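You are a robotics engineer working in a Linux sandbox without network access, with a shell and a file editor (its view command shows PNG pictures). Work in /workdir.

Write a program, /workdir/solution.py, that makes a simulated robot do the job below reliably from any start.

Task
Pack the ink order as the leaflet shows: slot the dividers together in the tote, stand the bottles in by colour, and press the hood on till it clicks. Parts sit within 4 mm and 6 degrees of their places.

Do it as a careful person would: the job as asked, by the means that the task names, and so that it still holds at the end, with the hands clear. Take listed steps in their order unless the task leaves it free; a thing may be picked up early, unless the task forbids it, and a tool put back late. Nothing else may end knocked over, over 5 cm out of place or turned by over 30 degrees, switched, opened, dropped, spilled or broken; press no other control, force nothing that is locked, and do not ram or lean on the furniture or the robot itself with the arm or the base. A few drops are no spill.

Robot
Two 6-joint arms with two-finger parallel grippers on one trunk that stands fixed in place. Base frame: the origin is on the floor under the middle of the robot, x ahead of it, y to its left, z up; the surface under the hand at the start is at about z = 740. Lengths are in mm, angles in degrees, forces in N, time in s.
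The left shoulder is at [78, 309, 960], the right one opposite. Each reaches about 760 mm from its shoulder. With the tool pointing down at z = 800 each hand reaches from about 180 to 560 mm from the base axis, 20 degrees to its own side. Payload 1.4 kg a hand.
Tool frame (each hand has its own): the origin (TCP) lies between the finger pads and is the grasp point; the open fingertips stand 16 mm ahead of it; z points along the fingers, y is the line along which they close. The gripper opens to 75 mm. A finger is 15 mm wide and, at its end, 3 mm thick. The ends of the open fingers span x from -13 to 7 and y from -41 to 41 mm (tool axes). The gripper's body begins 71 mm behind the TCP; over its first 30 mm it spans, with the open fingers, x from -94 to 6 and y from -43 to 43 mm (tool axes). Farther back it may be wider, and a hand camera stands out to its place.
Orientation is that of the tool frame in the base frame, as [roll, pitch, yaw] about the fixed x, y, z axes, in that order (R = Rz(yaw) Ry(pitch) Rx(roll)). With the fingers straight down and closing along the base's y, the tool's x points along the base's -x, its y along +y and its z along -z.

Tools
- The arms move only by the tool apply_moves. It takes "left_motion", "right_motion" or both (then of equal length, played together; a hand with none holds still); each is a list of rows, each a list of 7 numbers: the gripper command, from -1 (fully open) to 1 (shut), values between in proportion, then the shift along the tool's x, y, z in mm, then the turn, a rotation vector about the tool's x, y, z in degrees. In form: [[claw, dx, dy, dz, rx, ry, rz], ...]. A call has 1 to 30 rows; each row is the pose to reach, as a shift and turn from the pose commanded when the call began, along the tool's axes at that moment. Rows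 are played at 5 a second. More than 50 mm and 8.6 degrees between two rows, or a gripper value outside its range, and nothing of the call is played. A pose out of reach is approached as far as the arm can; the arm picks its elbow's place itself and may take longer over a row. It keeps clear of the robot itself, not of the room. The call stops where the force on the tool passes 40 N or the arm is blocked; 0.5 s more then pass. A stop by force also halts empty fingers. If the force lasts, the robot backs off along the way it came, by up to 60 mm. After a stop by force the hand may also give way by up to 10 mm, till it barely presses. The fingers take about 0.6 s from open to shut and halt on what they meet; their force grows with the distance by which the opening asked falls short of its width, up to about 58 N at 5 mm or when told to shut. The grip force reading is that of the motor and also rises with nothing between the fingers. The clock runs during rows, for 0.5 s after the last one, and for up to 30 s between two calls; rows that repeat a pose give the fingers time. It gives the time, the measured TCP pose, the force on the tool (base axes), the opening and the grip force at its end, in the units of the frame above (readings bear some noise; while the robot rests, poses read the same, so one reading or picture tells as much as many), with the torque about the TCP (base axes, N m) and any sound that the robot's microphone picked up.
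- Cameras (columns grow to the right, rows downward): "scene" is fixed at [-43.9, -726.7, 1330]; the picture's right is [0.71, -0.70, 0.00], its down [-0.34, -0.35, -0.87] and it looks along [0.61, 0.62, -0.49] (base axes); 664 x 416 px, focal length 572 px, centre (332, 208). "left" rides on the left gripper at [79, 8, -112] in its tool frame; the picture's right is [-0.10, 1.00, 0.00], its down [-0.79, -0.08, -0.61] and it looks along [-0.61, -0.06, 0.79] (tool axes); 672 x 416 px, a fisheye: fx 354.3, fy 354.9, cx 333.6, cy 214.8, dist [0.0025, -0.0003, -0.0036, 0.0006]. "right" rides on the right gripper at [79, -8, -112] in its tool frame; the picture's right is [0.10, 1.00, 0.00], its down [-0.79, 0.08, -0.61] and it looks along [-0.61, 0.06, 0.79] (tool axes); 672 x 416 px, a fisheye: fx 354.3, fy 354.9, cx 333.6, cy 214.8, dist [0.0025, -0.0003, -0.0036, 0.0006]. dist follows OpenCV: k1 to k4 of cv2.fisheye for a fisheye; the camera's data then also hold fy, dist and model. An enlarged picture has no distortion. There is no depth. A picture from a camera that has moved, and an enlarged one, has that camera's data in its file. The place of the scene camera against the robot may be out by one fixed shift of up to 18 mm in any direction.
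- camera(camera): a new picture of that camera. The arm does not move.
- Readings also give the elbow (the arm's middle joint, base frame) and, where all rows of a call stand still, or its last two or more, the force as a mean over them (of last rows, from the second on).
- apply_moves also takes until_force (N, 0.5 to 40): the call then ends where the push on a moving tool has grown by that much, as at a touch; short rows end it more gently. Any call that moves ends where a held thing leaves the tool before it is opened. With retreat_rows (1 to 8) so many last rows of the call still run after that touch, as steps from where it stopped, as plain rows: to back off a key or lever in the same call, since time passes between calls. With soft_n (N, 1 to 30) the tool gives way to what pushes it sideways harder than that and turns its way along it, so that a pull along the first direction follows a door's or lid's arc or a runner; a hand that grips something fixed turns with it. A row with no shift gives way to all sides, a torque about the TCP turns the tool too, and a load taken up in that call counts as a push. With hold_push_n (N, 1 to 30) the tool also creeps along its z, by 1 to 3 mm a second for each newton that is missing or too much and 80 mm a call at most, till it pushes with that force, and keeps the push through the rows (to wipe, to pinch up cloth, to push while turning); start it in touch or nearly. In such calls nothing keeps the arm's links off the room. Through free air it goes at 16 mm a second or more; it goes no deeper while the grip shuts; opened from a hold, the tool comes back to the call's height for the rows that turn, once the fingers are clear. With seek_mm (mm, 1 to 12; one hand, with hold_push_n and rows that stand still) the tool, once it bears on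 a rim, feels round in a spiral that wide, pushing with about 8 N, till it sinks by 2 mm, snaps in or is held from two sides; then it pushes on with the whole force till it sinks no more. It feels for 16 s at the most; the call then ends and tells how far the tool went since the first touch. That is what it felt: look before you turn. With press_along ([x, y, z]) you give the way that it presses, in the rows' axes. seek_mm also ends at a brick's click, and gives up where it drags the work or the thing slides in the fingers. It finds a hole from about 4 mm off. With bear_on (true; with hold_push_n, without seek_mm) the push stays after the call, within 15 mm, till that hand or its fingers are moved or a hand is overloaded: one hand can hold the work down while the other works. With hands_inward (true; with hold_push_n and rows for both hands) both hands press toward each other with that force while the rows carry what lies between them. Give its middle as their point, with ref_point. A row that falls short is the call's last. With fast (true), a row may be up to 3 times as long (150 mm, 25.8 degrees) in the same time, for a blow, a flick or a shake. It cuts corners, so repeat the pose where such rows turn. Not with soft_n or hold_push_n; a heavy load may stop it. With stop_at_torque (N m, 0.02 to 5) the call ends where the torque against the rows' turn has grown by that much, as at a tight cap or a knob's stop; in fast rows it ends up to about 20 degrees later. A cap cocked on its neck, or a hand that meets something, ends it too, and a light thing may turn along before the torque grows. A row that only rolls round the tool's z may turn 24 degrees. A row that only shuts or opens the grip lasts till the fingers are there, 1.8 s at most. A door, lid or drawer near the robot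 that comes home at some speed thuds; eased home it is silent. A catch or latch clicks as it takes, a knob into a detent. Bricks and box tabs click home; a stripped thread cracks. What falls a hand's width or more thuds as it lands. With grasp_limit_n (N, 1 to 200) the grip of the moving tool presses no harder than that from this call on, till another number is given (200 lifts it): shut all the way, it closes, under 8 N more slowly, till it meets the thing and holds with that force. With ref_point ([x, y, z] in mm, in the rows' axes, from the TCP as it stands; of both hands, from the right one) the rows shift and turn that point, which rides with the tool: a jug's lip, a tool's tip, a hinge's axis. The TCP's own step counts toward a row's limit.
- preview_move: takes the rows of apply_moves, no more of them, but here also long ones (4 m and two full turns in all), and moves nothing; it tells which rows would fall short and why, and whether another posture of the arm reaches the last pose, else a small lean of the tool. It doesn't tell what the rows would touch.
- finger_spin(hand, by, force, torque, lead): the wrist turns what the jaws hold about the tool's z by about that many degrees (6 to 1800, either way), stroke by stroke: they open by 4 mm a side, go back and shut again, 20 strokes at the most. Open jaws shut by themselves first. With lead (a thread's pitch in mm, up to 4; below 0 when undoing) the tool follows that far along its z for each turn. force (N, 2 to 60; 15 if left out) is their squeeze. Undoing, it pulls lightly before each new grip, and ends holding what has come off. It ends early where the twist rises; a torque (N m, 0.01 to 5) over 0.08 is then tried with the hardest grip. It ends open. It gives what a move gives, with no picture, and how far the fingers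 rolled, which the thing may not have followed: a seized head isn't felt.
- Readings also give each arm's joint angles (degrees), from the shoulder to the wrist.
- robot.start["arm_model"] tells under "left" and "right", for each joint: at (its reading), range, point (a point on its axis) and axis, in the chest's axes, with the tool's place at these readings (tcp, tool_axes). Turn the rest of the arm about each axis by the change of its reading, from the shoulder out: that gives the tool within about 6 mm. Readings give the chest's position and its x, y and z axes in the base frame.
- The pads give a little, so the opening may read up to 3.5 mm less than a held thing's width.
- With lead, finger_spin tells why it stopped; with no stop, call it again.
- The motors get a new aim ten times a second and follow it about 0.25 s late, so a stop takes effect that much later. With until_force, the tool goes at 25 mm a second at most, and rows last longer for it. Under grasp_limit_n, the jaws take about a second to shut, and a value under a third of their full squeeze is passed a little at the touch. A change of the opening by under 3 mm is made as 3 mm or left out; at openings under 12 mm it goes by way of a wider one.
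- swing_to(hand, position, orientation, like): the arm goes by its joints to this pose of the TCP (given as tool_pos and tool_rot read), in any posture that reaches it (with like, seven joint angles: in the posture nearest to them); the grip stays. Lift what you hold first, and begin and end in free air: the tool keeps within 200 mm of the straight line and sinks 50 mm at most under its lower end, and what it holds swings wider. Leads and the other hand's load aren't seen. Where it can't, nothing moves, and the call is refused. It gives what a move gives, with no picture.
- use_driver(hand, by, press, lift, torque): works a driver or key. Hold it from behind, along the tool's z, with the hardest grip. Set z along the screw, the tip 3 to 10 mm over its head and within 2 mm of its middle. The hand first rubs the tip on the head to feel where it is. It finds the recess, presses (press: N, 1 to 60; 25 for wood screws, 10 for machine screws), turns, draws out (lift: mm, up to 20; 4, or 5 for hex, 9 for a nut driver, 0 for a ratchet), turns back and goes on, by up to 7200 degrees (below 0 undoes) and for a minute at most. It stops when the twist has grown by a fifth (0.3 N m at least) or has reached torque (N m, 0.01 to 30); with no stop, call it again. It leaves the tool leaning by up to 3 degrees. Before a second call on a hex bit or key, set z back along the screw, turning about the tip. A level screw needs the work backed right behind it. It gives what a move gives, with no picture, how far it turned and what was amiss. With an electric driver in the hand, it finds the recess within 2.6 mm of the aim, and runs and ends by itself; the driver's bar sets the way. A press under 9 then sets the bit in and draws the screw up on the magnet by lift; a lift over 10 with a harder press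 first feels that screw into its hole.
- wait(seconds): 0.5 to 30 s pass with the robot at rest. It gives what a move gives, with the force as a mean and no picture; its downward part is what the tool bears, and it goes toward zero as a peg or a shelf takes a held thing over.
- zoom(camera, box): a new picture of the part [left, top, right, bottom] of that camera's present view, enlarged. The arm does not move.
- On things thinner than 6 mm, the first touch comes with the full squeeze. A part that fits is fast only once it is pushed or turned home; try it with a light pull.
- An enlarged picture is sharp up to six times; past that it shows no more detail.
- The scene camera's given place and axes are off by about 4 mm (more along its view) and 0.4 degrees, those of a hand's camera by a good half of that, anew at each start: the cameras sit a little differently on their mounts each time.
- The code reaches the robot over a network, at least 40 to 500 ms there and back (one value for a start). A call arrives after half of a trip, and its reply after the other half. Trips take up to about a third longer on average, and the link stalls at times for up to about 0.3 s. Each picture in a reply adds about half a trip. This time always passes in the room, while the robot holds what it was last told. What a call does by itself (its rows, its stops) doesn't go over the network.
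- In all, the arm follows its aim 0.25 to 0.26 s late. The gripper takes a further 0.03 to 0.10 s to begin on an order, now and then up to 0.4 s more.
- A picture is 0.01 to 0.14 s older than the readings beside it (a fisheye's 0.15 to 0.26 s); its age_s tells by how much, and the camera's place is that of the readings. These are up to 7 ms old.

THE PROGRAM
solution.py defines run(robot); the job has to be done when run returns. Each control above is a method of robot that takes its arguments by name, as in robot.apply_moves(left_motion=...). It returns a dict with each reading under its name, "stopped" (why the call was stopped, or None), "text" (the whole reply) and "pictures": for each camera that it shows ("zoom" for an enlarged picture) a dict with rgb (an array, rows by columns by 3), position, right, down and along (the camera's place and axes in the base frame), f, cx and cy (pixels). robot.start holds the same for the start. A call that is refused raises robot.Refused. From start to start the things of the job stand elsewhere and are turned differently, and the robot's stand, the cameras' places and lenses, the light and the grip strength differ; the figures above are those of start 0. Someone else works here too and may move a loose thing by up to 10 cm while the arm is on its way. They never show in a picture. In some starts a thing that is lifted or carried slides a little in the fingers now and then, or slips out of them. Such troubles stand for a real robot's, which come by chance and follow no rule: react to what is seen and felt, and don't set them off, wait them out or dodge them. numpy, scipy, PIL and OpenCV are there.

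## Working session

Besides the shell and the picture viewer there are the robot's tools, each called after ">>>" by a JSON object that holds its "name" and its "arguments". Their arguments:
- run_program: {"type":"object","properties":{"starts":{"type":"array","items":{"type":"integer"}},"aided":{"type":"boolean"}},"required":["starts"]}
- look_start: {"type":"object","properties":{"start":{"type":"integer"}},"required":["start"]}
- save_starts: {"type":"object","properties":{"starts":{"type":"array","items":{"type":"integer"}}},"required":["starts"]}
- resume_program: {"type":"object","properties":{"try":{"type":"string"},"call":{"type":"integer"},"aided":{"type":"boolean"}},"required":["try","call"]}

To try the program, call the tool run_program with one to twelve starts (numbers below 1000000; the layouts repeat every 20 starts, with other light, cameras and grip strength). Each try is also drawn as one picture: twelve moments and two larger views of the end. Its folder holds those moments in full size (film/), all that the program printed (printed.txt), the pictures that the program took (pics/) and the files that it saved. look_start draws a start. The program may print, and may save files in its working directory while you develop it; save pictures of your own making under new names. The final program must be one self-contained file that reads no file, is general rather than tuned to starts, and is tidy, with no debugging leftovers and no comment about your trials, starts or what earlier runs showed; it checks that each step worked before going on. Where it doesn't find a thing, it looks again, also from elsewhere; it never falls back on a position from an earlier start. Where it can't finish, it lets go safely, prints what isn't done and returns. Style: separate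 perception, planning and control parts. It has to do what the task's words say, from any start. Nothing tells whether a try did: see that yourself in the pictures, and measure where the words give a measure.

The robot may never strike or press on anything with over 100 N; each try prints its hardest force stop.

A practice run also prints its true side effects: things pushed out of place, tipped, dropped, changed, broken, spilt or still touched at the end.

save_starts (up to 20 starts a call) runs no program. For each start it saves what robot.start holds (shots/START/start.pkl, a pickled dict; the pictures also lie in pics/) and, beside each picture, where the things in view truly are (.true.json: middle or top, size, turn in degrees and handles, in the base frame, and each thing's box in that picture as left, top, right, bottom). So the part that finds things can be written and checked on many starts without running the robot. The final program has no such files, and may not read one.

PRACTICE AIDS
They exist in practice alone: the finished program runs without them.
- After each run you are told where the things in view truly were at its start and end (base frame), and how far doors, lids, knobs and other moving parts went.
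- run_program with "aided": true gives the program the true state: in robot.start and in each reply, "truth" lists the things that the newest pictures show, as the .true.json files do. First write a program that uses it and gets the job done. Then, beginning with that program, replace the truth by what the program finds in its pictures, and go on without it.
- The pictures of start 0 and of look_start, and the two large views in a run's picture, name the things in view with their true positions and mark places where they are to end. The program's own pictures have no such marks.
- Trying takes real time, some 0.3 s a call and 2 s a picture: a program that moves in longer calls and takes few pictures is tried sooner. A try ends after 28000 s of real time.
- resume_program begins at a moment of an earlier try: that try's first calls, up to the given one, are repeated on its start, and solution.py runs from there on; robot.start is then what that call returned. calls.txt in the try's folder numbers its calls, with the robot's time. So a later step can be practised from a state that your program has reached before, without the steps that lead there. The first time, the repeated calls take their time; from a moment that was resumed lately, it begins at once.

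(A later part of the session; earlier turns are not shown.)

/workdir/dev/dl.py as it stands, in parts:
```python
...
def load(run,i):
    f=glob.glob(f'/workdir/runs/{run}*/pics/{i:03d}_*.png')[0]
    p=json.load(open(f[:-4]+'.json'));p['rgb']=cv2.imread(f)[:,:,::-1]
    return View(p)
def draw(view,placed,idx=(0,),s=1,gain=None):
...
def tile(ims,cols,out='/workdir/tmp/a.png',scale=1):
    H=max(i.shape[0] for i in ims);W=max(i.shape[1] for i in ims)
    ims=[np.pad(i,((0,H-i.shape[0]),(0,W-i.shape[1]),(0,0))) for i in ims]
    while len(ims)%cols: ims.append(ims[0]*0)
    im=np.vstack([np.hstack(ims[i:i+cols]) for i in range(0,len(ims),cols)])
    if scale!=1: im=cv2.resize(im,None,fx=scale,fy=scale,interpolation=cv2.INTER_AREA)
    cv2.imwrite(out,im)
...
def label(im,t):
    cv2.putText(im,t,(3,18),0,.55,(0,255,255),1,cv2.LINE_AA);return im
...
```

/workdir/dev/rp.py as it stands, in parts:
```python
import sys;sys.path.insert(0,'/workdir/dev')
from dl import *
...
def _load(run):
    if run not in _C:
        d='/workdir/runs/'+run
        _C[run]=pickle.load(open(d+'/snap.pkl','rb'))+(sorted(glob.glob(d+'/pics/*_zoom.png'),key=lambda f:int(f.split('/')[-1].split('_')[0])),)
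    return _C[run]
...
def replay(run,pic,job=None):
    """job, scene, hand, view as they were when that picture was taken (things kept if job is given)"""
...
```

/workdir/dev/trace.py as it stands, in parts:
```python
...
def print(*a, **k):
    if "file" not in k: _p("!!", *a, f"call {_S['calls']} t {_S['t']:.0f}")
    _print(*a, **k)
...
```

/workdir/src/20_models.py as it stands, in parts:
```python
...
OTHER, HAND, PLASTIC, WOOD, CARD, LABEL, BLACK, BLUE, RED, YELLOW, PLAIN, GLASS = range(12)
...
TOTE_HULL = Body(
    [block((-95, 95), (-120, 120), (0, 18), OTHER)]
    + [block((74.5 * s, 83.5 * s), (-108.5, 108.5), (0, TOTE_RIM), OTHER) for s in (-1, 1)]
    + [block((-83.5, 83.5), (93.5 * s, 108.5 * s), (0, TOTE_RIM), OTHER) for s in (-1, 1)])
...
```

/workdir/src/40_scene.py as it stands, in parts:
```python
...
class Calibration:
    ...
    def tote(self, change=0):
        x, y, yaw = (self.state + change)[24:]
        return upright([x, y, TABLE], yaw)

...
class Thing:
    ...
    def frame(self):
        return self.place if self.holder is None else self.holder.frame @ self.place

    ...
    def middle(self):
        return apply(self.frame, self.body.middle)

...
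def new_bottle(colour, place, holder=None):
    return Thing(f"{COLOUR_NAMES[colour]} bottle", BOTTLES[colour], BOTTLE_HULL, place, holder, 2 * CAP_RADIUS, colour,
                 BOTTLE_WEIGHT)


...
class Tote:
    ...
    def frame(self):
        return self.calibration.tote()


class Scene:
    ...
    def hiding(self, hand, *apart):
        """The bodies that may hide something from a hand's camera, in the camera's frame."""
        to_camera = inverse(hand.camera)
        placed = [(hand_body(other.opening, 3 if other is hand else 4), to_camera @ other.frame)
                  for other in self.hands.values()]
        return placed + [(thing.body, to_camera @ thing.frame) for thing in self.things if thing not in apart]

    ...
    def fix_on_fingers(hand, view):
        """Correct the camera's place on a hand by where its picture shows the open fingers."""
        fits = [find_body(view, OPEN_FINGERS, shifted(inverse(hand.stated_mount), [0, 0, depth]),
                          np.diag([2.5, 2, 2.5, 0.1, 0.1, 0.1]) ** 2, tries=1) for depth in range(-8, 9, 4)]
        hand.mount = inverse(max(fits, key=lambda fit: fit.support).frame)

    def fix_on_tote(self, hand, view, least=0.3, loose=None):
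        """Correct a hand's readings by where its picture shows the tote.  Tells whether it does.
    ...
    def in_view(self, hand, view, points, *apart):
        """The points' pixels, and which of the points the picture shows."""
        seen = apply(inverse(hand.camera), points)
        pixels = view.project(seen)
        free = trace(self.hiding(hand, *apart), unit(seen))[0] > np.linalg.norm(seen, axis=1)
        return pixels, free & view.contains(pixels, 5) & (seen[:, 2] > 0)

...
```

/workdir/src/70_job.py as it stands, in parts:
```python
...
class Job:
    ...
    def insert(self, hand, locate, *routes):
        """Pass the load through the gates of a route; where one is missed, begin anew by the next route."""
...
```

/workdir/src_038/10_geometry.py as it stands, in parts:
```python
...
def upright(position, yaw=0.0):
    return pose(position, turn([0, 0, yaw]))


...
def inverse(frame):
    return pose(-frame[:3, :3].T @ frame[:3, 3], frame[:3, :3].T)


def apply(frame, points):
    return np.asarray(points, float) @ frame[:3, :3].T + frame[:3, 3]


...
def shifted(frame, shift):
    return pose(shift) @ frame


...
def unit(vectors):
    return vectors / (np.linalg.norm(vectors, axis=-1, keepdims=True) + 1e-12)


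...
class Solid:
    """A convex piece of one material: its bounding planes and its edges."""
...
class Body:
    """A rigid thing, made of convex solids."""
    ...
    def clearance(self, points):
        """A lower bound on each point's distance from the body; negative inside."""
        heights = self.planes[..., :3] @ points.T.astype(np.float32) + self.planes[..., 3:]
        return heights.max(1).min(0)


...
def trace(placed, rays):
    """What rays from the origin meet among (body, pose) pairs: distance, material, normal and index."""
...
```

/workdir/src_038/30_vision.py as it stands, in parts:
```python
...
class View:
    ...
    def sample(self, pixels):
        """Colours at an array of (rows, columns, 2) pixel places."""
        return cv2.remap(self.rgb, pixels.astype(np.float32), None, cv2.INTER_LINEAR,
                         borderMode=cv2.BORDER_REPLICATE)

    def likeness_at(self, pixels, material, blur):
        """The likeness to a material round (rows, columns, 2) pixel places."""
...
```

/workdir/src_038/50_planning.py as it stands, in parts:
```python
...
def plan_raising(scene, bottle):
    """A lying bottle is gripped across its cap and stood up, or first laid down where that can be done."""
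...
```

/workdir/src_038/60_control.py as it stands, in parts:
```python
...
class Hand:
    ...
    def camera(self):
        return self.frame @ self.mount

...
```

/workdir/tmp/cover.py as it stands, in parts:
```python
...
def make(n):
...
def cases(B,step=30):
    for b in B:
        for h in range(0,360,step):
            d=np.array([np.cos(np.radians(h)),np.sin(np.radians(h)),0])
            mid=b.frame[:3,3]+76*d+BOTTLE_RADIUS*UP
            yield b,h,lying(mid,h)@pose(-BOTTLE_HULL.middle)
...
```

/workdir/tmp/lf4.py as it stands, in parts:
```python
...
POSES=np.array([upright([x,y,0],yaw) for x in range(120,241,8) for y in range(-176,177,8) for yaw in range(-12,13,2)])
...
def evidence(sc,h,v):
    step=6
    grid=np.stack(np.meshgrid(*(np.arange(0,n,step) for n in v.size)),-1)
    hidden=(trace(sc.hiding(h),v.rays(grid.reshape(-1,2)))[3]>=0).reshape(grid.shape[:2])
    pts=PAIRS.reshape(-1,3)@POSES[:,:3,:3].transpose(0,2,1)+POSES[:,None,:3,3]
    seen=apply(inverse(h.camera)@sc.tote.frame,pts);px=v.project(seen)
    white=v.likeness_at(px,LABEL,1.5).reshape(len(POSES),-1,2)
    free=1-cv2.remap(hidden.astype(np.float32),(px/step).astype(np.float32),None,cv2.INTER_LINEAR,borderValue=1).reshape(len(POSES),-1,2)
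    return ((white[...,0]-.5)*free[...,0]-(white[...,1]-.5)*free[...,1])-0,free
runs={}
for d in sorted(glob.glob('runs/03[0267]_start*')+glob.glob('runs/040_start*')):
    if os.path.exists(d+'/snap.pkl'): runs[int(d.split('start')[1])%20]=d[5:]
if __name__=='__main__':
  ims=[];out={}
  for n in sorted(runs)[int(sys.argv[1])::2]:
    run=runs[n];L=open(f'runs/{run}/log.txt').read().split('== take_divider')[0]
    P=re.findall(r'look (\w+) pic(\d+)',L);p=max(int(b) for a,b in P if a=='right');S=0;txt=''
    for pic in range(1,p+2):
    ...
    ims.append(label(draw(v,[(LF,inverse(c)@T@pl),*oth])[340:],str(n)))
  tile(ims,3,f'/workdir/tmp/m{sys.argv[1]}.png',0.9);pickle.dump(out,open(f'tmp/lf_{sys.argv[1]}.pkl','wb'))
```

```bash
cd /workdir && python - <<'E'
s=open('tmp/lf4.py').read()
s=s.replace("white=v.likeness_at(px,LABEL,1.5).reshape(len(POSES),-1,2)",
"""cols=v.sample(px).reshape(len(POSES),-1,2,3)+6
    rise=np.log(cols[...,0,:]/cols[...,1,:])""")
s=s.replace("return ((white[...,0]-.5)*free[...,0]-(white[...,1]-.5)*free[...,1])-0,free",
"return np.clip(rise.min(-1)/.2,0,1)*np.clip((rise[...,0]-rise[...,1])/.15,0,1)*np.clip((rise[...,2]-rise[...,1]+.05)/.1,0,1)*free.prod(-1),free")
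open('tmp/lf4.py','w').write(s)
E
export OMP_NUM_THREADS=1; python tmp/lf4.py 0 > tmp/l0.txt & python tmp/lf4.py 1 > tmp/l1.txt; wait; cat tmp/l0.txt tmp/l1.txt | sort -n | cut -c1-200
```

```text
0 [176. 160.] -8 67  [ 144 -136]-4:16 [176 176]-8:18 [176 160]-8:17 [168 104]-6:6 [168  64]-4:23 0.1
1 [144. -88.] 0 103  [ 176 -120]10:14 [144 -80]-2:20 [144 -88]0:28 [168 -88]6:10 [144 -88]-2:17 [128 -88]6:10 [184 -32]-12:12 [144 -96]-2:17 0.1
2 [168.  16.] -12 102  [ 120 -152]-12:14 [168 -80]-4:21 [144 -64]-12:17 [184   0]-4:8 [168  16]-12:21 [176  16]-10:15 [208   0]0:11 [168   8]-12:24 0.1
3 [192. -72.] -2 98  [ 240 -104]12:21 [200 -72]0:27 [192 -72]-2:33 [216 -40]-8:13 [ 208 -120]4:17 0.1
4 [ 176. -120.] 6 179  [ 176 -128]8:34 [ 176 -120]6:27 [ 168 -128]8:34 [184 -64]2:13 [ 176 -128]8:28 [ 184 -104]2:13 [ 168 -120]8:16 [ 176 -120]4:18 [184 -80]-10:12 [ 160 -128]4:16 0.1
5 [152. -72.] -6 93  [ 144 -168]-4:19 [160 -72]-4:31 [152 -72]-6:32 [168 -48]-12:10 [ 160 -104]-2:18 0.1
6 [136. -96.] -8 94  [ 160 -120]2:23 [136 -88]-8:23 [136 -96]-8:31 [232 -32]-10:10 [ 160 -176]4:20 0.1
7 [192. -40.] -2 97  [ 192 -128]0:18 [192 -40]-2:25 [192 -32]-2:25 [208  -8]-8:17 [192 -40]-2:25 0.1
8 [160.   8.] 2 92  [160   8]2:22 [160  24]0:23 [160  32]0:19 [160   8]2:14 [160  16]2:23 0.1
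9 [160.  80.] -6 86  [160  80]-6:26 [160  88]-8:21 [160  80]-2:15 [216  56]12:9 [160  64]-4:28 0.1
10 [136. 112.] 4 43  [144 112]2:14 [120 168]6:8 [136 160]2:14 [176 112]-6:7 [136  64]4:15 0.1
11 [136. -24.] 0 43  [160 -48]12:11 [168 -24]10:13 [136 -24]0:13 [240  96]-12:8 [168 -88]10:19 0.1
12 [184. -40.] 2 95  [184 -40]-2:24 [192 -40]6:28 [184 -40]4:36 [208   0]-6:16 [176 168]0:18 0.1
13 [168. -24.] -2 97  [168 -24]-2:22 [168 -24]-2:23 [168 -24]-2:30 [184   8]-8:15 [168 -24]-2:19 0.1
14 [144.   0.] -8 56  [168   0]-2:15 [208 -40]12:16 [ 168 -176]8:12 [200  -8]6:11 [144   0]-8:19 0.1
15 [168. 136.] -12 66  [176 136]-6:12 [168 136]-12:23 [160 144]-10:16 [224  96]6:12 [168 136]-12:24 0.1
16 [160.   0.] -12 71  [ 152 -168]-2:15 [216 -32]6:21 [152 -32]-12:17 [192   0]-4:13 [160   8]-12:20 0.1
17 [192. 112.] 4 103  [184 112]8:19 [200 -16]6:19 [192 112]4:23 [192 112]6:14 [192 104]6:33 0.1
18 [160. 128.] -4 90  [160 128]-2:22 [160 128]-4:21 [160 136]-4:18 [184 128]8:9 [152 128]-2:31 0.1
19 [192. -96.] -4 120  [176 -80]-12:28 [192 -88]-4:25 [192 -88]-4:32 [200 -80]-8:16 [192 -96]-4:27 0.1
```

View /workdir/tmp/m0.png

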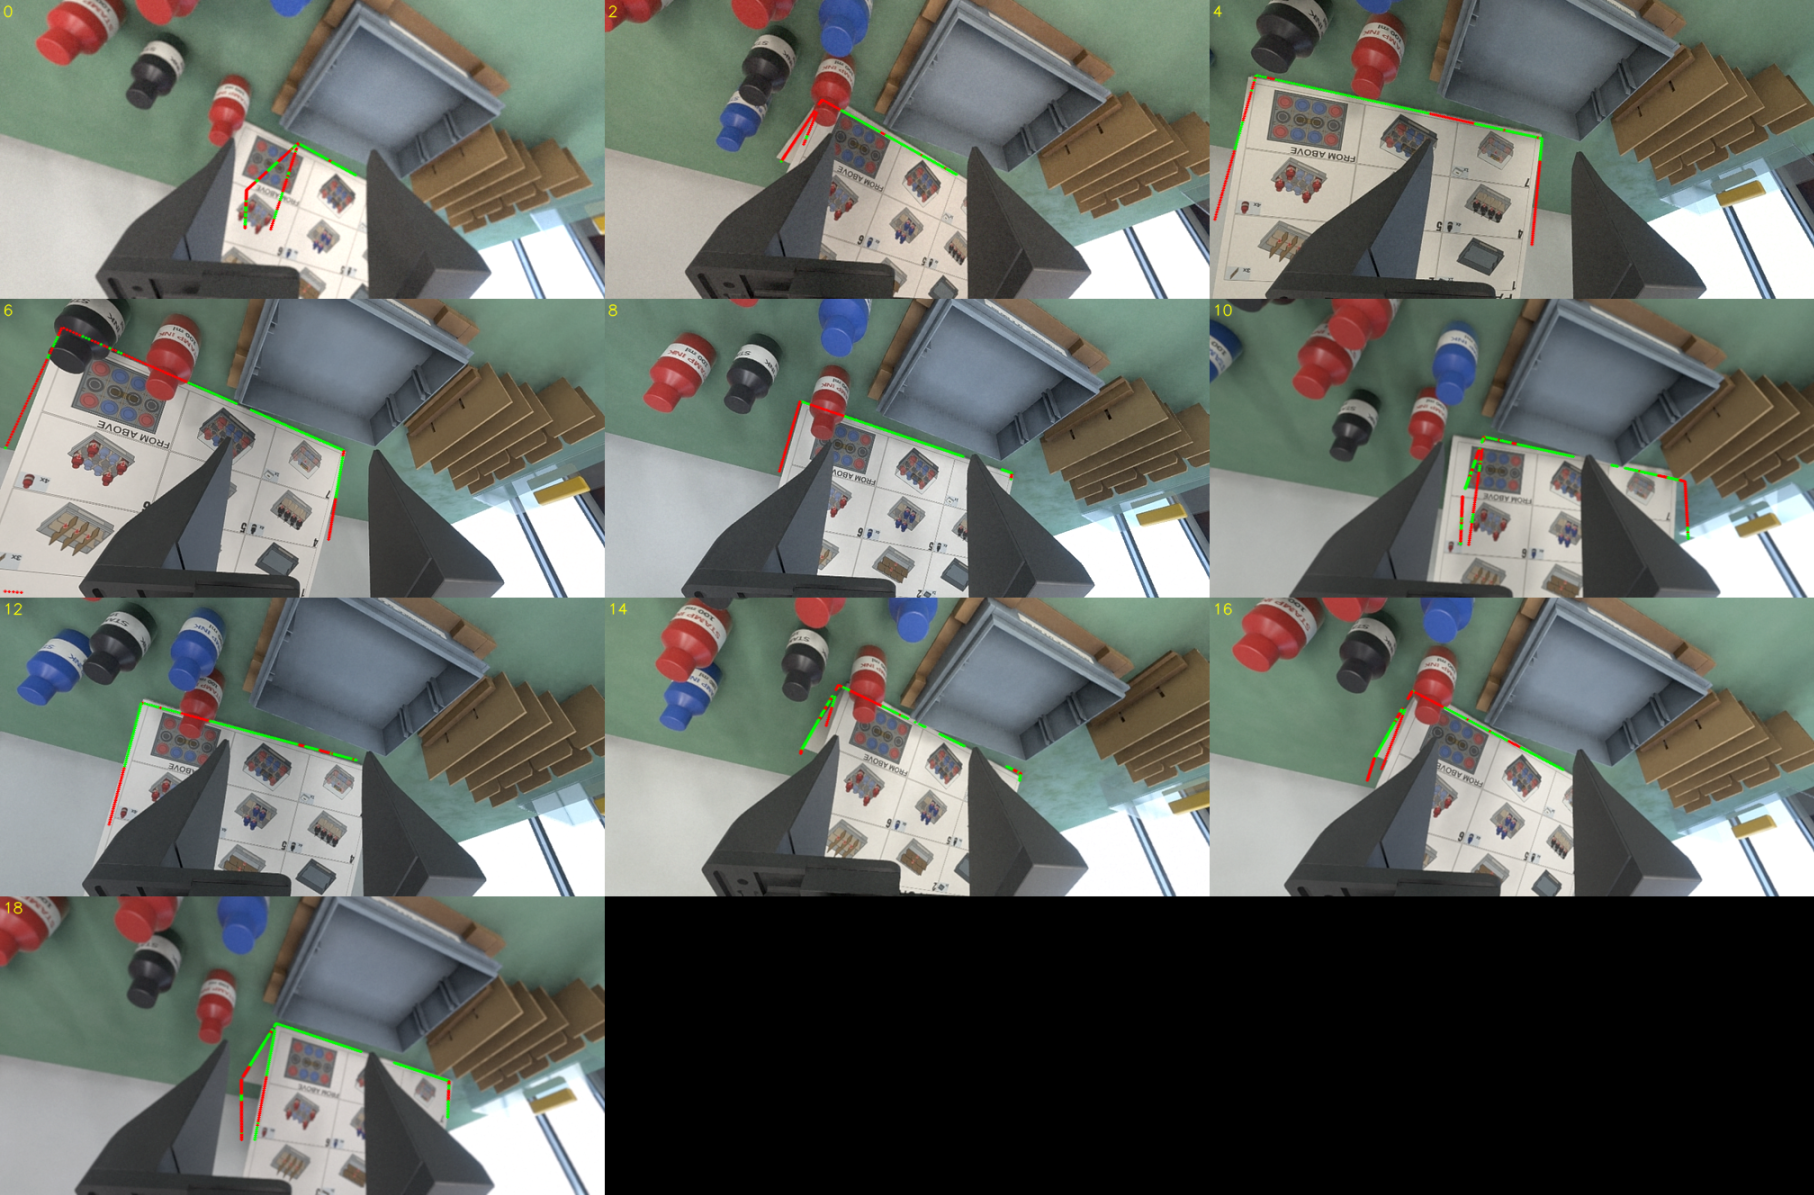

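```bash
cd /workdir && cat > tmp/lf5.py <<'E'
import sys;sys.path.insert(0,'/workdir/dev')
from rp import *
import re,os
from scipy.optimize import differential_evolution
LF=Body([Solid([(x,y,z) for x,z in ((0,0),(106,262),(190,0)) for y in (-210,210)],LABEL)])
def find_leaflet(self,hand,view):
    spots = apply(self.tote.frame, list(itertools.product(range(100, 300, 6), range(-420, 421, 6), [0])))
    pixels, shown = self.in_view(hand, view, spots)
    red, green, blue = np.log((view.sample(pixels[None, shown])[0] + 6) / (np.median(view.rgb, (0, 1)) + 6)).T
    paper = np.clip((red - green - 0.12) / 0.06, -1, (np.minimum(green, blue) > -0.1))
    eye, rays = hand.camera[:3, 3], unit(spots[shown] - hand.camera[:3, 3])
    def place(guess):
        return self.tote.frame @ upright([*guess[:2], 0], guess[2])
    def miss(guess):
        return -paper @ (trace([(LF, shifted(place(guess), -eye))], rays)[3] == 0)
    best = differential_evolution(miss, [(110, 240), (-180, 180), (-15, 15)], popsize=8, maxiter=25,seed=0, polish=False)
    inside=trace([(LF, shifted(place(best.x), -eye))], rays)[3] == 0
    return best.x,-best.fun,np.maximum(paper,0).sum(),inside.sum()
runs={}
for d in sorted(glob.glob('runs/03[0267]_start*')+glob.glob('runs/040_start*')):
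    if os.path.exists(d+'/snap.pkl'): runs[int(d.split('start')[1])%20]=d[5:]
if __name__=='__main__':
  ims=[];out={}
  for n in sorted(runs)[int(sys.argv[1])::2]:
    run=runs[n];L=open(f'runs/{run}/log.txt').read().split('== take_divider')[0]
    P=re.findall(r'look (\w+) pic(\d+)',L);p=max(int(b) for a,b in P if a=='right');S=0;txt=''
    for pic in (1,3,p+1):
        job,sc,h,v=replay(run,pic)
        if pic in(1,p+1): sc.fix_on_fingers(h,v)
        sc.fix_on_tote(h,v);t=time.time()
        x,a,b,c=find_leaflet(sc,h,v)
        txt+=f' {x.round().astype(int)} {a:.0f}/{b:.0f}/{c}'
        if pic==1: first=(v,h.camera.copy(),sc.tote.frame,sc.hiding(h));pl=upright([*x[:2],0],x[2])
    print(n,txt,round(time.time()-t,1),flush=True);out[n]=pl
    v,c,T,oth=first
    ims.append(label(draw(v,[(LF,inverse(c)@T@pl),*oth])[340:],str(n)))
  tile(ims,3,f'/workdir/tmp/m{sys.argv[1]}.png',0.9);pickle.dump(out,open(f'tmp/lf_{sys.argv[1]}.pkl','wb'))
E
export OMP_NUM_THREADS=1; python tmp/lf5.py 0 > tmp/l0.txt & python tmp/lf5.py 1 > tmp/l1.txt; wait; cat tmp/l0.txt tmp/l1.txt | sort -n | cut -c1-200
```

```text
0  [164  64  -5] 591/703/1068 [163  60  -4] 1081/1163/1523 [163  60  -5] 861/933/1459 0.1
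1  [143 -90   0] 1165/1261/1808 [145 -91  -1] 1494/1570/2074 [146 -94  -1] 996/1033/1107 0.2
2  [160  14 -14] 643/735/1262 [162  16 -15] 1153/1197/1721 [161  14 -15] 933/958/1237 0.1
3  [197 -68  -2] 614/768/1145 [197 -73  -2] 799/883/1253 [199 -67  -1] 589/626/771 0.1
4  [ 173 -130    8] 978/1058/1589 [ 174 -131    8] 1231/1322/1726 [ 170 -137    7] 762/807/871 0.1
5  [156 -63  -7] 870/997/1497 [156 -71  -6] 1359/1456/1927 [155 -79  -6] 783/806/1036 0.1
6  [139 -96  -6] 1421/1519/2068 [137 -97  -7] 1528/1598/2089 [137 -96  -7] 1066/1109/1355 0.1
7  [193 -39  -1] 740/845/1055 [192 -38  -2] 874/949/1306 [194 -40  -1] 711/779/906 0.1
8  [161  11   2] 709/879/1238 [159  13   2] 1086/1167/1671 [159  11   1] 955/1016/1310 0.1
9  [157  77  -6] 708/791/1139 [154  75  -6] 1041/1095/1612 [157  72  -7] 1042/1167/1751 0.2
10  [134  60   9] 1064/1208/1542 [133  67   9] 851/947/1422 [134  64   4] 1290/1371/1740 0.1
11  [126 -28   5] 1251/1348/1844 [136 -28   1] 1623/1678/2122 [137 -24   0] 1030/1092/1399 0.2
12  [185 -38  -1] 764/860/1241 [185 -41   3] 1038/1104/1533 [185 -68   3] 664/684/868 0.1
13  [171 -23  -2] 925/1050/1542 [169 -24  -2] 1144/1234/1705 [171 -27  -1] 724/756/1008 0.1
14  [144   9 -11] 715/820/1333 [141   9 -11] 1208/1244/1786 [142   5 -11] 1173/1184/1424 0.2
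15  [166 152 -14] 595/707/941 [162 137 -13] 891/966/1432 [166 135 -13] 1127/1208/1682 0.2
16  [158   7 -15] 688/779/1351 [157   7 -14] 1357/1402/1822 [157   6 -15] 885/914/1176 0.2
17  [197 114   4] 198/273/658 [191 113   5] 669/715/1015 [193 107   6] 919/969/1207 0.1
18  [159 130  -3] 769/869/1239 [156 128  -3] 801/888/1298 [154 131  -3] 1173/1329/1888 0.2
19  [195 -95  -3] 698/801/1146 [192 -94  -4] 757/799/1049 [193 -92  -3] 709/767/1127 0.1
```

```bash
cd /workdir && cat > tmp/cover2.py <<'E'
import sys;sys.path.insert(0,'/workdir/tmp')
import cover
from cover import *
import dl
LP={**pickle.load(open('tmp/lf_0.pkl','rb')),**pickle.load(open('tmp/lf_1.pkl','rb'))}
def setleaf(n,m=8):
    dl.LEAFLET_HULL=Body([Solid(apply(LP[n],[(x,y,z) for x,z in ((-m,0),(106-m,270),(200,0),(200,270)) for y in (-210-m,210+m)]),OTHER)])
    return Body([Solid(apply(LP[n],[(x,y,z) for x,z in ((0,0),(106,262),(190,0)) for y in (-210,210)]),OTHER)])
def allcases(n):
    job,sc,B=make(n);true=setleaf(n)
    for b,h,fr in cases([b for b in B if b.frame[0,3]>600],30):
        pts=apply(inverse(sc.tote.frame)@fr,[(0,0,z) for z in (5,50,70,97)])
        if TOTE_HULL.clearance(pts).min()<18 or (true.clearance(pts)-[21,21,21,12]).min()<0: continue
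        l=new_bottle(b.colour,fr);sc.things=[sc.tote,l]
        yield sc,b,h,l
if __name__=='__main__':
    out=[]
    for n in map(int,sys.argv[2:]):
        for sc,b,h,l in allcases(n):
            if 100<h<260: continue
            out.append((n,b.frame[:2,3],h,l.middle[:2],plan_raising(sc,l).cost))
    pickle.dump(out,open(sys.argv[1],'wb'))
E
cat > tmp/covs.py <<'E'
import pickle,numpy as np,collections
o=pickle.load(open('/workdir/tmp/cov0.pkl','rb'))+pickle.load(open('/workdir/tmp/cov1.pkl','rb'))
by=collections.defaultdict(list)
for n,p,h,m,c in o: by[n,tuple(p.astype(int))].append((h,c))
for k,v in sorted(by.items()):
    bad=[h for h,c in v if not np.isfinite(c)]
    if bad: print(k[0],*k[1],len(v),bad)
print(len(o),sum(not np.isfinite(x[-1]) for x in o))
E
export OMP_NUM_THREADS=1; (timeout 570 python tmp/cover2.py tmp/cov0.pkl 0 2 4 6 8 10 12 14 16 18 & timeout 570 python tmp/cover2.py tmp/cov1.pkl 1 3 5 7 9 11 13 15 17 19; wait); python tmp/covs.py; sed -n 1,63p src/25_kinematics.py
```

```text
4 715 -448 5 [0, 90, 270, 330]
19 715 -481 6 [0, 30, 270, 300, 330]
172 9


# =============================================================================
# The arms' kinematics.
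# =============================================================================

class Linkage:
    """One arm: a swivel, three parallel joints, a sideways wrist joint and a roll."""

    def __init__(self, start, side):
        model = start["arm_model"][side]
        used = np.linalg.norm(model["axis"], axis=1) > 0.5
        self.at, self.limits = np.array(model["at"])[used], np.array(model["range"])[used]
        self.points = np.array(model["point"])[used] + start["chest position"]
        self.axes = unit(np.array(model["axis"])[used])
        self.tool = pose(np.add(model["tcp"], start["chest position"]), nearest_rotation(model["tool_axes"]))
        _, shoulder, elbow, pitch, swing, roll = self.points
        wrist = roll + self.axes[5] * ((swing - roll) @ self.axes[5])
        self.wrist = apply(inverse(self.tool), wrist)
        self.lengths = np.linalg.norm(np.diff([shoulder, elbow, pitch, wrist], axis=0), axis=1)
        angles = self._angles(self.tool)[0]
        self.signs = np.sign(wrap(self._angles(self.forward(self.at + 1)[0])[0] - angles))
        self.zero = self.at - self.signs * angles

    def forward(self, joints):
        """The tool's pose, and each joint's point and axis."""
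        frame, points, axes = np.eye(4), [], []
        for point, axis, change in zip(self.points, self.axes, joints - self.at):
            points.append(apply(frame, point))
            axes.append(frame[:3, :3] @ axis)
            rotation = turn(axis * change)
            frame = frame @ pose(point - rotation @ point, rotation)
        return frame @ self.tool, np.array(points), np.array(axes)

    def _angles(self, tools):
        upper, lower, hand = self.lengths
        x, z = tools[..., :3, 0], tools[..., :3, 2]
        wrist = tools[..., :3, :3] @ self.wrist + tools[..., :3, 3]
        out = unit((wrist - self.points[0]) * [1, 1, 0])
        left = np.cross(UP, out)
        link = unit(z - left * np.sum(z * left, -1, keepdims=True))
        span = wrist - hand * link - self.points[1, 2] * UP - self.points[0] * [1, 1, 0]
        ahead = np.sum(span * out, -1) - np.hypot(*(self.points[1] - self.points[0])[:2])
        far = np.hypot(ahead, span[..., 2])
        bend = np.arccos(np.clip((far ** 2 - upper ** 2 - lower ** 2) / (2 * upper * lower), -1, 1))
        shoulder = np.arctan2(ahead, span[..., 2]) - np.arctan2(lower * np.sin(bend),
                                                                upper + lower * np.cos(bend))
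        pitch = np.pi / 2 - np.arctan2(link[..., 2], np.sum(link * out, -1))
        across = np.cross(link, left)
        angles = [np.arctan2(out[..., 1], out[..., 0]), shoulder, bend, pitch - shoulder - bend,
                  np.arcsin(np.sum(z * left, -1)),
                  np.arctan2(np.sum(np.cross(x, across) * z, -1), -np.sum(x * across, -1))]
        return np.degrees(np.stack(angles, -1)), upper + lower - far

    def solve(self, tools):
        """The joint angles for tool poses, and the reach that is left, in mm."""
        angles, slack = self._angles(np.asarray(tools))
        return wrap(self.signs * angles + self.zero), slack

    def room(self, joints):
        """The degrees left to the nearest joint limit, or to a nearly straight elbow."""
        to_limit = np.minimum(joints - self.limits[:, 0], self.limits[:, 1] - joints).min(-1)
        return np.minimum(2 * (to_limit - 1.5), joints[..., 2] - self.zero[2] - 19)
```

```bash
cd /workdir && cat > solution.py <<'E'
def run(robot):
    print(robot.start["text"][:1500])
    for t in robot.start.get("truth") or []:
        if "divider" in t["name"]: print(t)
    r = robot.camera(camera="left"); r = robot.camera(camera="scene")
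    for t in r.get("truth") or []:
        if "divider" in t["name"]: print(t)
E
```

```text
(no output)
```

>>> {"name": "resume_program", "arguments": {"try": "042_start280", "call": 118, "aided": true}}

```text
start 280: the program ran to its end; ended at 212 s after 2 calls; force stops 0; side effects: ink cross0 is still touched; picture: runs/044_start280/film.png
truly, at the start (base frame, mm): short divider middle [563.0, 147.0, 782.0], turned 1.0 degrees; short divider middle [562.0, 185.0, 782.0], turned 1.0 degrees; short divider middle [562.0, 223.0, 782.0], turned 1.0 degrees; long divider middle [561.0, 261.0, 782.0], turned 1.0 degrees; long divider middle [561.0, 299.0, 782.0], turned 1.0 degrees; red ink bottle middle [515.0, -264.0, 791.0], turned -90.0 degrees; blue ink bottle middle [353.0, -134.0, 791.0], turned -54.0 degrees; blue ink bottle middle [366.0, -344.0, 791.0], turned -42.0 degrees; red ink bottle middle [631.0, -183.0, 791.0], turned 4.0 degrees; black ink bottle middle [378.0, -223.0, 791.0], turned -15.0 degrees; black ink bottle middle [515.0, -338.0, 791.0], turned 25.0 degrees; black ink bottle middle [440.0, -338.0, 791.0], turned 48.0 degrees; black ink bottle middle [619.0, -271.0, 791.0], turned 86.0 degrees; red ink bottle middle [436.0, -426.0, 791.0], turned 61.0 degrees; blue ink bottle middle [570.0, -437.0, 791.0], turned 141.0 degrees; blue ink bottle middle [459.0, -178.0, 791.0], turned 128.0 degrees
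truly, at the end (base frame, mm): short divider middle [561.0, 148.0, 816.0], turned 1.0 degrees; short divider middle [535.0, -8.0, 784.0], turned 0.0 degrees; short divider middle [534.0, -59.0, 784.0], turned 0.0 degrees; long divider middle [509.0, -8.0, 784.0], turned -90.0 degrees; long divider middle [559.0, -9.0, 784.0], turned -90.0 degrees; red ink bottle middle [515.0, -264.0, 791.0], turned -90.0 degrees; blue ink bottle middle [353.0, -134.0, 791.0], turned -54.0 degrees; blue ink bottle middle [366.0, -344.0, 791.0], turned -42.0 degrees; red ink bottle middle [631.0, -183.0, 791.0], turned 4.0 degrees; black ink bottle middle [378.0, -223.0, 791.0], turned -15.0 degrees; black ink bottle middle [515.0, -338.0, 791.0], turned 25.0 degrees; black ink bottle middle [440.0, -338.0, 791.0], turned 48.0 degrees; black ink bottle middle [619.0, -271.0, 791.0], turned 86.0 degrees; red ink bottle middle [436.0, -426.0, 791.0], turned 61.0 degrees; blue ink bottle middle [570.0, -437.0, 791.0], turned 141.0 degrees; blue ink bottle middle [459.0, -178.0, 791.0], turned 128.0 degrees
t: 211.3
left_tool_pos: [502.6, 148.5, 840.5]
left_tool_rot: [179.7, 20.3, 179.9]
left_wrist_force: [-1.6, 0.8, -1.4]
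left_moment: [-0.01, -0.03, -0.01]
left_grip_width: 2.1
left_grasp_force: 58.1
left_joint angles: [19.7, 39.9, 0.0, 82.6, 38.4, 97.0, 18.5]
left_elbow: [238.0, 235.9, 1163.1]
right_tool_pos: [468.0, -239.0, 983.1]
right_tool_rot: [177.7, 51.9, -122.7]
right_wrist_force: [-0.5, 0.9, 0.2]
right_moment: [0.02, 0.01, -0.03]
right_grip_width: 74.9
right_grasp_force: 0.1
right_joint angles: [-4.7, 11.7, 0.0, 99.6, 40.3, 44.5, -51.1]
right_elbow: [133.2, -306.0, 1218.1]
left joints allow a turn about the tool's z of: [140.0, -100.0]
chest position: [0.0, -0.0, 959.9]
chest axes: [[1.0, 0.0, 0.0], [0.0, 1.0, 0.0], [0.0, 0.0, 1.0]]
{'name': 'short divider', 'centre': [561.0, 148.0, 816.0], 'size': [147.0, 3.0, 72.0], 'yaw': 1.0, 'tilt': 0, 'foot_top_z': [779.0, 852.0]}
{'name': 'short divider', 'centre': [535.0, -8.0, 784.0], 'size': [147.0, 3.0, 72.0], 'yaw': 0.0, 'tilt': 0, 'foot_top_z': [748.0, 820.0]}
{'name': 'short divider', 'centre': [534.0, -59.0, 784.0], 'size': [147.0, 3.0, 72.0], 'yaw': 0.0, 'tilt': 0, 'foot_top_z': [748.0, 820.0]}
{'name': 'long divider', 'centre': [509.0, -8.0, 784.0], 'size': [197.0, 3.0, 72.0], 'yaw': -90.0, 'tilt': 0, 'foot_top_z': [748.0, 820.0]}
{'name': 'long divider', 'centre': [559.0, -9.0, 784.0], 'size': [197.0, 3.0, 72.0], 'yaw': -90.0, 'tilt': 0, 'foot_top_z': [748.0, 820.0]}
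{'name': 'short divider', 'centre': [561.0, 148.0, 816.0], 'size': [147.0, 3.0, 72.0], 'yaw': 1.0, 'tilt': 0, 'foot_top_z': [779.0, 853.0]}
{'name': 'short divider', 'centre': [535.0, -8.0, 784.0], 'size': [147.0, 3.0, 72.0], 'yaw': 0.0, 'tilt': 0, 'foot_top_z': [748.0, 820.0]}
{'name': 'short divider', 'centre': [534.0, -59.0, 784.0], 'size': [147.0, 3.0, 72.0], 'yaw': 0.0, 'tilt': 0, 'foot_top_z': [748.0, 820.0]}
{'name': 'long divider', 'centre': [509.0, -8.0, 784.0], 'size': [197.0, 3.0, 72.0], 'yaw': -90.0, 'tilt': 0, 'foot_top_z': [748.0, 820.0]}
{'name': 'long divider', 'centre': [559.0, -9.0, 784.0], 'size': [197.0, 3.0, 72.0], 'yaw': -90.0, 'tilt': 0, 'foot_top_z': [748.0, 820.0]}
```

>>> {"name": "resume_program", "arguments": {"try": "042_start280", "call": 119, "aided": true}}

```text
start 280: the program ran to its end; ended at 214 s after 2 calls; force stops 0; side effects: ink cross0 is still touched; picture: runs/045_start280/film.png
truly, at the start (base frame, mm): short divider middle [563.0, 147.0, 782.0], turned 1.0 degrees; short divider middle [562.0, 185.0, 782.0], turned 1.0 degrees; short divider middle [562.0, 223.0, 782.0], turned 1.0 degrees; long divider middle [561.0, 261.0, 782.0], turned 1.0 degrees; long divider middle [561.0, 299.0, 782.0], turned 1.0 degrees; red ink bottle middle [515.0, -264.0, 791.0], turned -90.0 degrees; blue ink bottle middle [353.0, -134.0, 791.0], turned -54.0 degrees; blue ink bottle middle [366.0, -344.0, 791.0], turned -42.0 degrees; red ink bottle middle [631.0, -183.0, 791.0], turned 4.0 degrees; black ink bottle middle [378.0, -223.0, 791.0], turned -15.0 degrees; black ink bottle middle [515.0, -338.0, 791.0], turned 25.0 degrees; black ink bottle middle [440.0, -338.0, 791.0], turned 48.0 degrees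; black ink bottle middle [619.0, -271.0, 791.0], turned 86.0 degrees; red ink bottle middle [436.0, -426.0, 791.0], turned 61.0 degrees; blue ink bottle middle [570.0, -437.0, 791.0], turned 141.0 degrees; blue ink bottle middle [459.0, -178.0, 791.0], turned 128.0 degrees
truly, at the end (base frame, mm): short divider middle [535.0, 43.0, 873.0], turned 0.0 degrees; short divider middle [535.0, -8.0, 784.0], turned 0.0 degrees; short divider middle [534.0, -59.0, 784.0], turned 0.0 degrees; long divider middle [509.0, -8.0, 784.0], turned -90.0 degrees; long divider middle [559.0, -9.0, 784.0], turned -90.0 degrees; red ink bottle middle [515.0, -264.0, 791.0], turned -90.0 degrees; blue ink bottle middle [353.0, -134.0, 791.0], turned -54.0 degrees; blue ink bottle middle [366.0, -344.0, 791.0], turned -42.0 degrees; red ink bottle middle [631.0, -183.0, 791.0], turned 4.0 degrees; black ink bottle middle [378.0, -223.0, 791.0], turned -15.0 degrees; black ink bottle middle [515.0, -338.0, 791.0], turned 25.0 degrees; black ink bottle middle [440.0, -338.0, 791.0], turned 48.0 degrees; black ink bottle middle [619.0, -271.0, 791.0], turned 86.0 degrees; red ink bottle middle [436.0, -426.0, 791.0], turned 61.0 degrees; blue ink bottle middle [570.0, -437.0, 791.0], turned 141.0 degrees; blue ink bottle middle [459.0, -178.0, 791.0], turned 128.0 degrees
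t: 213.9
left_tool_pos: [473.2, 43.4, 891.4]
left_tool_rot: [179.5, 26.3, 178.8]
left_wrist_force: [-1.6, 1.6, -1.0]
left_moment: [0.0, -0.01, -0.02]
left_grip_width: 2.1
left_grasp_force: 58.1
left_joint angles: [34.2, 37.6, 0.0, 75.4, 44.8, 104.4, 30.3]
left_elbow: [210.0, 197.9, 1169.1]
right_tool_pos: [468.0, -239.0, 983.1]
right_tool_rot: [177.7, 51.9, -122.7]
right_wrist_force: [-0.5, 0.9, 0.2]
right_moment: [0.02, 0.01, -0.02]
right_grip_width: 74.9
right_grasp_force: 0.1
right_joint angles: [-4.7, 11.8, 0.0, 99.6, 40.3, 44.5, -51.1]
right_elbow: [134.2, -306.0, 1218.1]
left joints allow a turn about the tool's z of: [150.0, -80.0]
chest position: [0.0, -0.0, 959.9]
chest axes: [[1.0, 0.0, 0.0], [0.0, 1.0, 0.0], [0.0, 0.0, 1.0]]
{'name': 'short divider', 'centre': [535.0, 43.0, 873.0], 'size': [147.0, 3.0, 72.0], 'yaw': 0.0, 'tilt': 6, 'foot_top_z': [830.0, 916.0]}
{'name': 'short divider', 'centre': [535.0, -8.0, 784.0], 'size': [147.0, 3.0, 72.0], 'yaw': 0.0, 'tilt': 0, 'foot_top_z': [748.0, 820.0]}
{'name': 'short divider', 'centre': [534.0, -59.0, 784.0], 'size': [147.0, 3.0, 72.0], 'yaw': 0.0, 'tilt': 0, 'foot_top_z': [748.0, 820.0]}
{'name': 'long divider', 'centre': [509.0, -8.0, 784.0], 'size': [197.0, 3.0, 72.0], 'yaw': -90.0, 'tilt': 0, 'foot_top_z': [748.0, 820.0]}
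{'name': 'long divider', 'centre': [559.0, -9.0, 784.0], 'size': [197.0, 3.0, 72.0], 'yaw': -90.0, 'tilt': 0, 'foot_top_z': [748.0, 820.0]}
{'name': 'short divider', 'centre': [535.0, 43.0, 873.0], 'size': [147.0, 3.0, 72.0], 'yaw': 0.0, 'tilt': 6, 'foot_top_z': [830.0, 916.0]}
{'name': 'short divider', 'centre': [535.0, -8.0, 784.0], 'size': [147.0, 3.0, 72.0], 'yaw': 0.0, 'tilt': 0, 'foot_top_z': [748.0, 820.0]}
{'name': 'short divider', 'centre': [534.0, -59.0, 784.0], 'size': [147.0, 3.0, 72.0], 'yaw': 0.0, 'tilt': 0, 'foot_top_z': [748.0, 820.0]}
{'name': 'long divider', 'centre': [509.0, -8.0, 784.0], 'size': [197.0, 3.0, 72.0], 'yaw': -90.0, 'tilt': 0, 'foot_top_z': [748.0, 820.0]}
{'name': 'long divider', 'centre': [559.0, -9.0, 784.0], 'size': [197.0, 3.0, 72.0], 'yaw': -90.0, 'tilt': 0, 'foot_top_z': [748.0, 820.0]}
```

```bash
cd /workdir && ls && wc -l src/*.py && cat mk.sh && md5sum clean_041.py && ./mk.sh && md5sum solution.py
```

```text
clean_038.py
clean_041.py
dev
mk.sh
pics
runs
shots
solution.py
src
src_036
src_038
start0
tmp
   263 src/10_geometry.py
   162 src/20_models.py
    63 src/25_kinematics.py
   292 src/30_vision.py
   383 src/40_scene.py
   388 src/50_planning.py
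   225 src/60_control.py
   591 src/70_job.py
  2367 total
#!/bin/bash
# mk.sh [extra dev files]: build solution.py
cd /workdir && cat src/[0-9]*.py "$@" > solution.py && python -c "import ast;ast.parse(open('solution.py').read())" && wc -l solution.py
0f37954aafd174913cfb4ea233dc41ef  clean_041.py
2367 solution.py
0f37954aafd174913cfb4ea233dc41ef  solution.py
```

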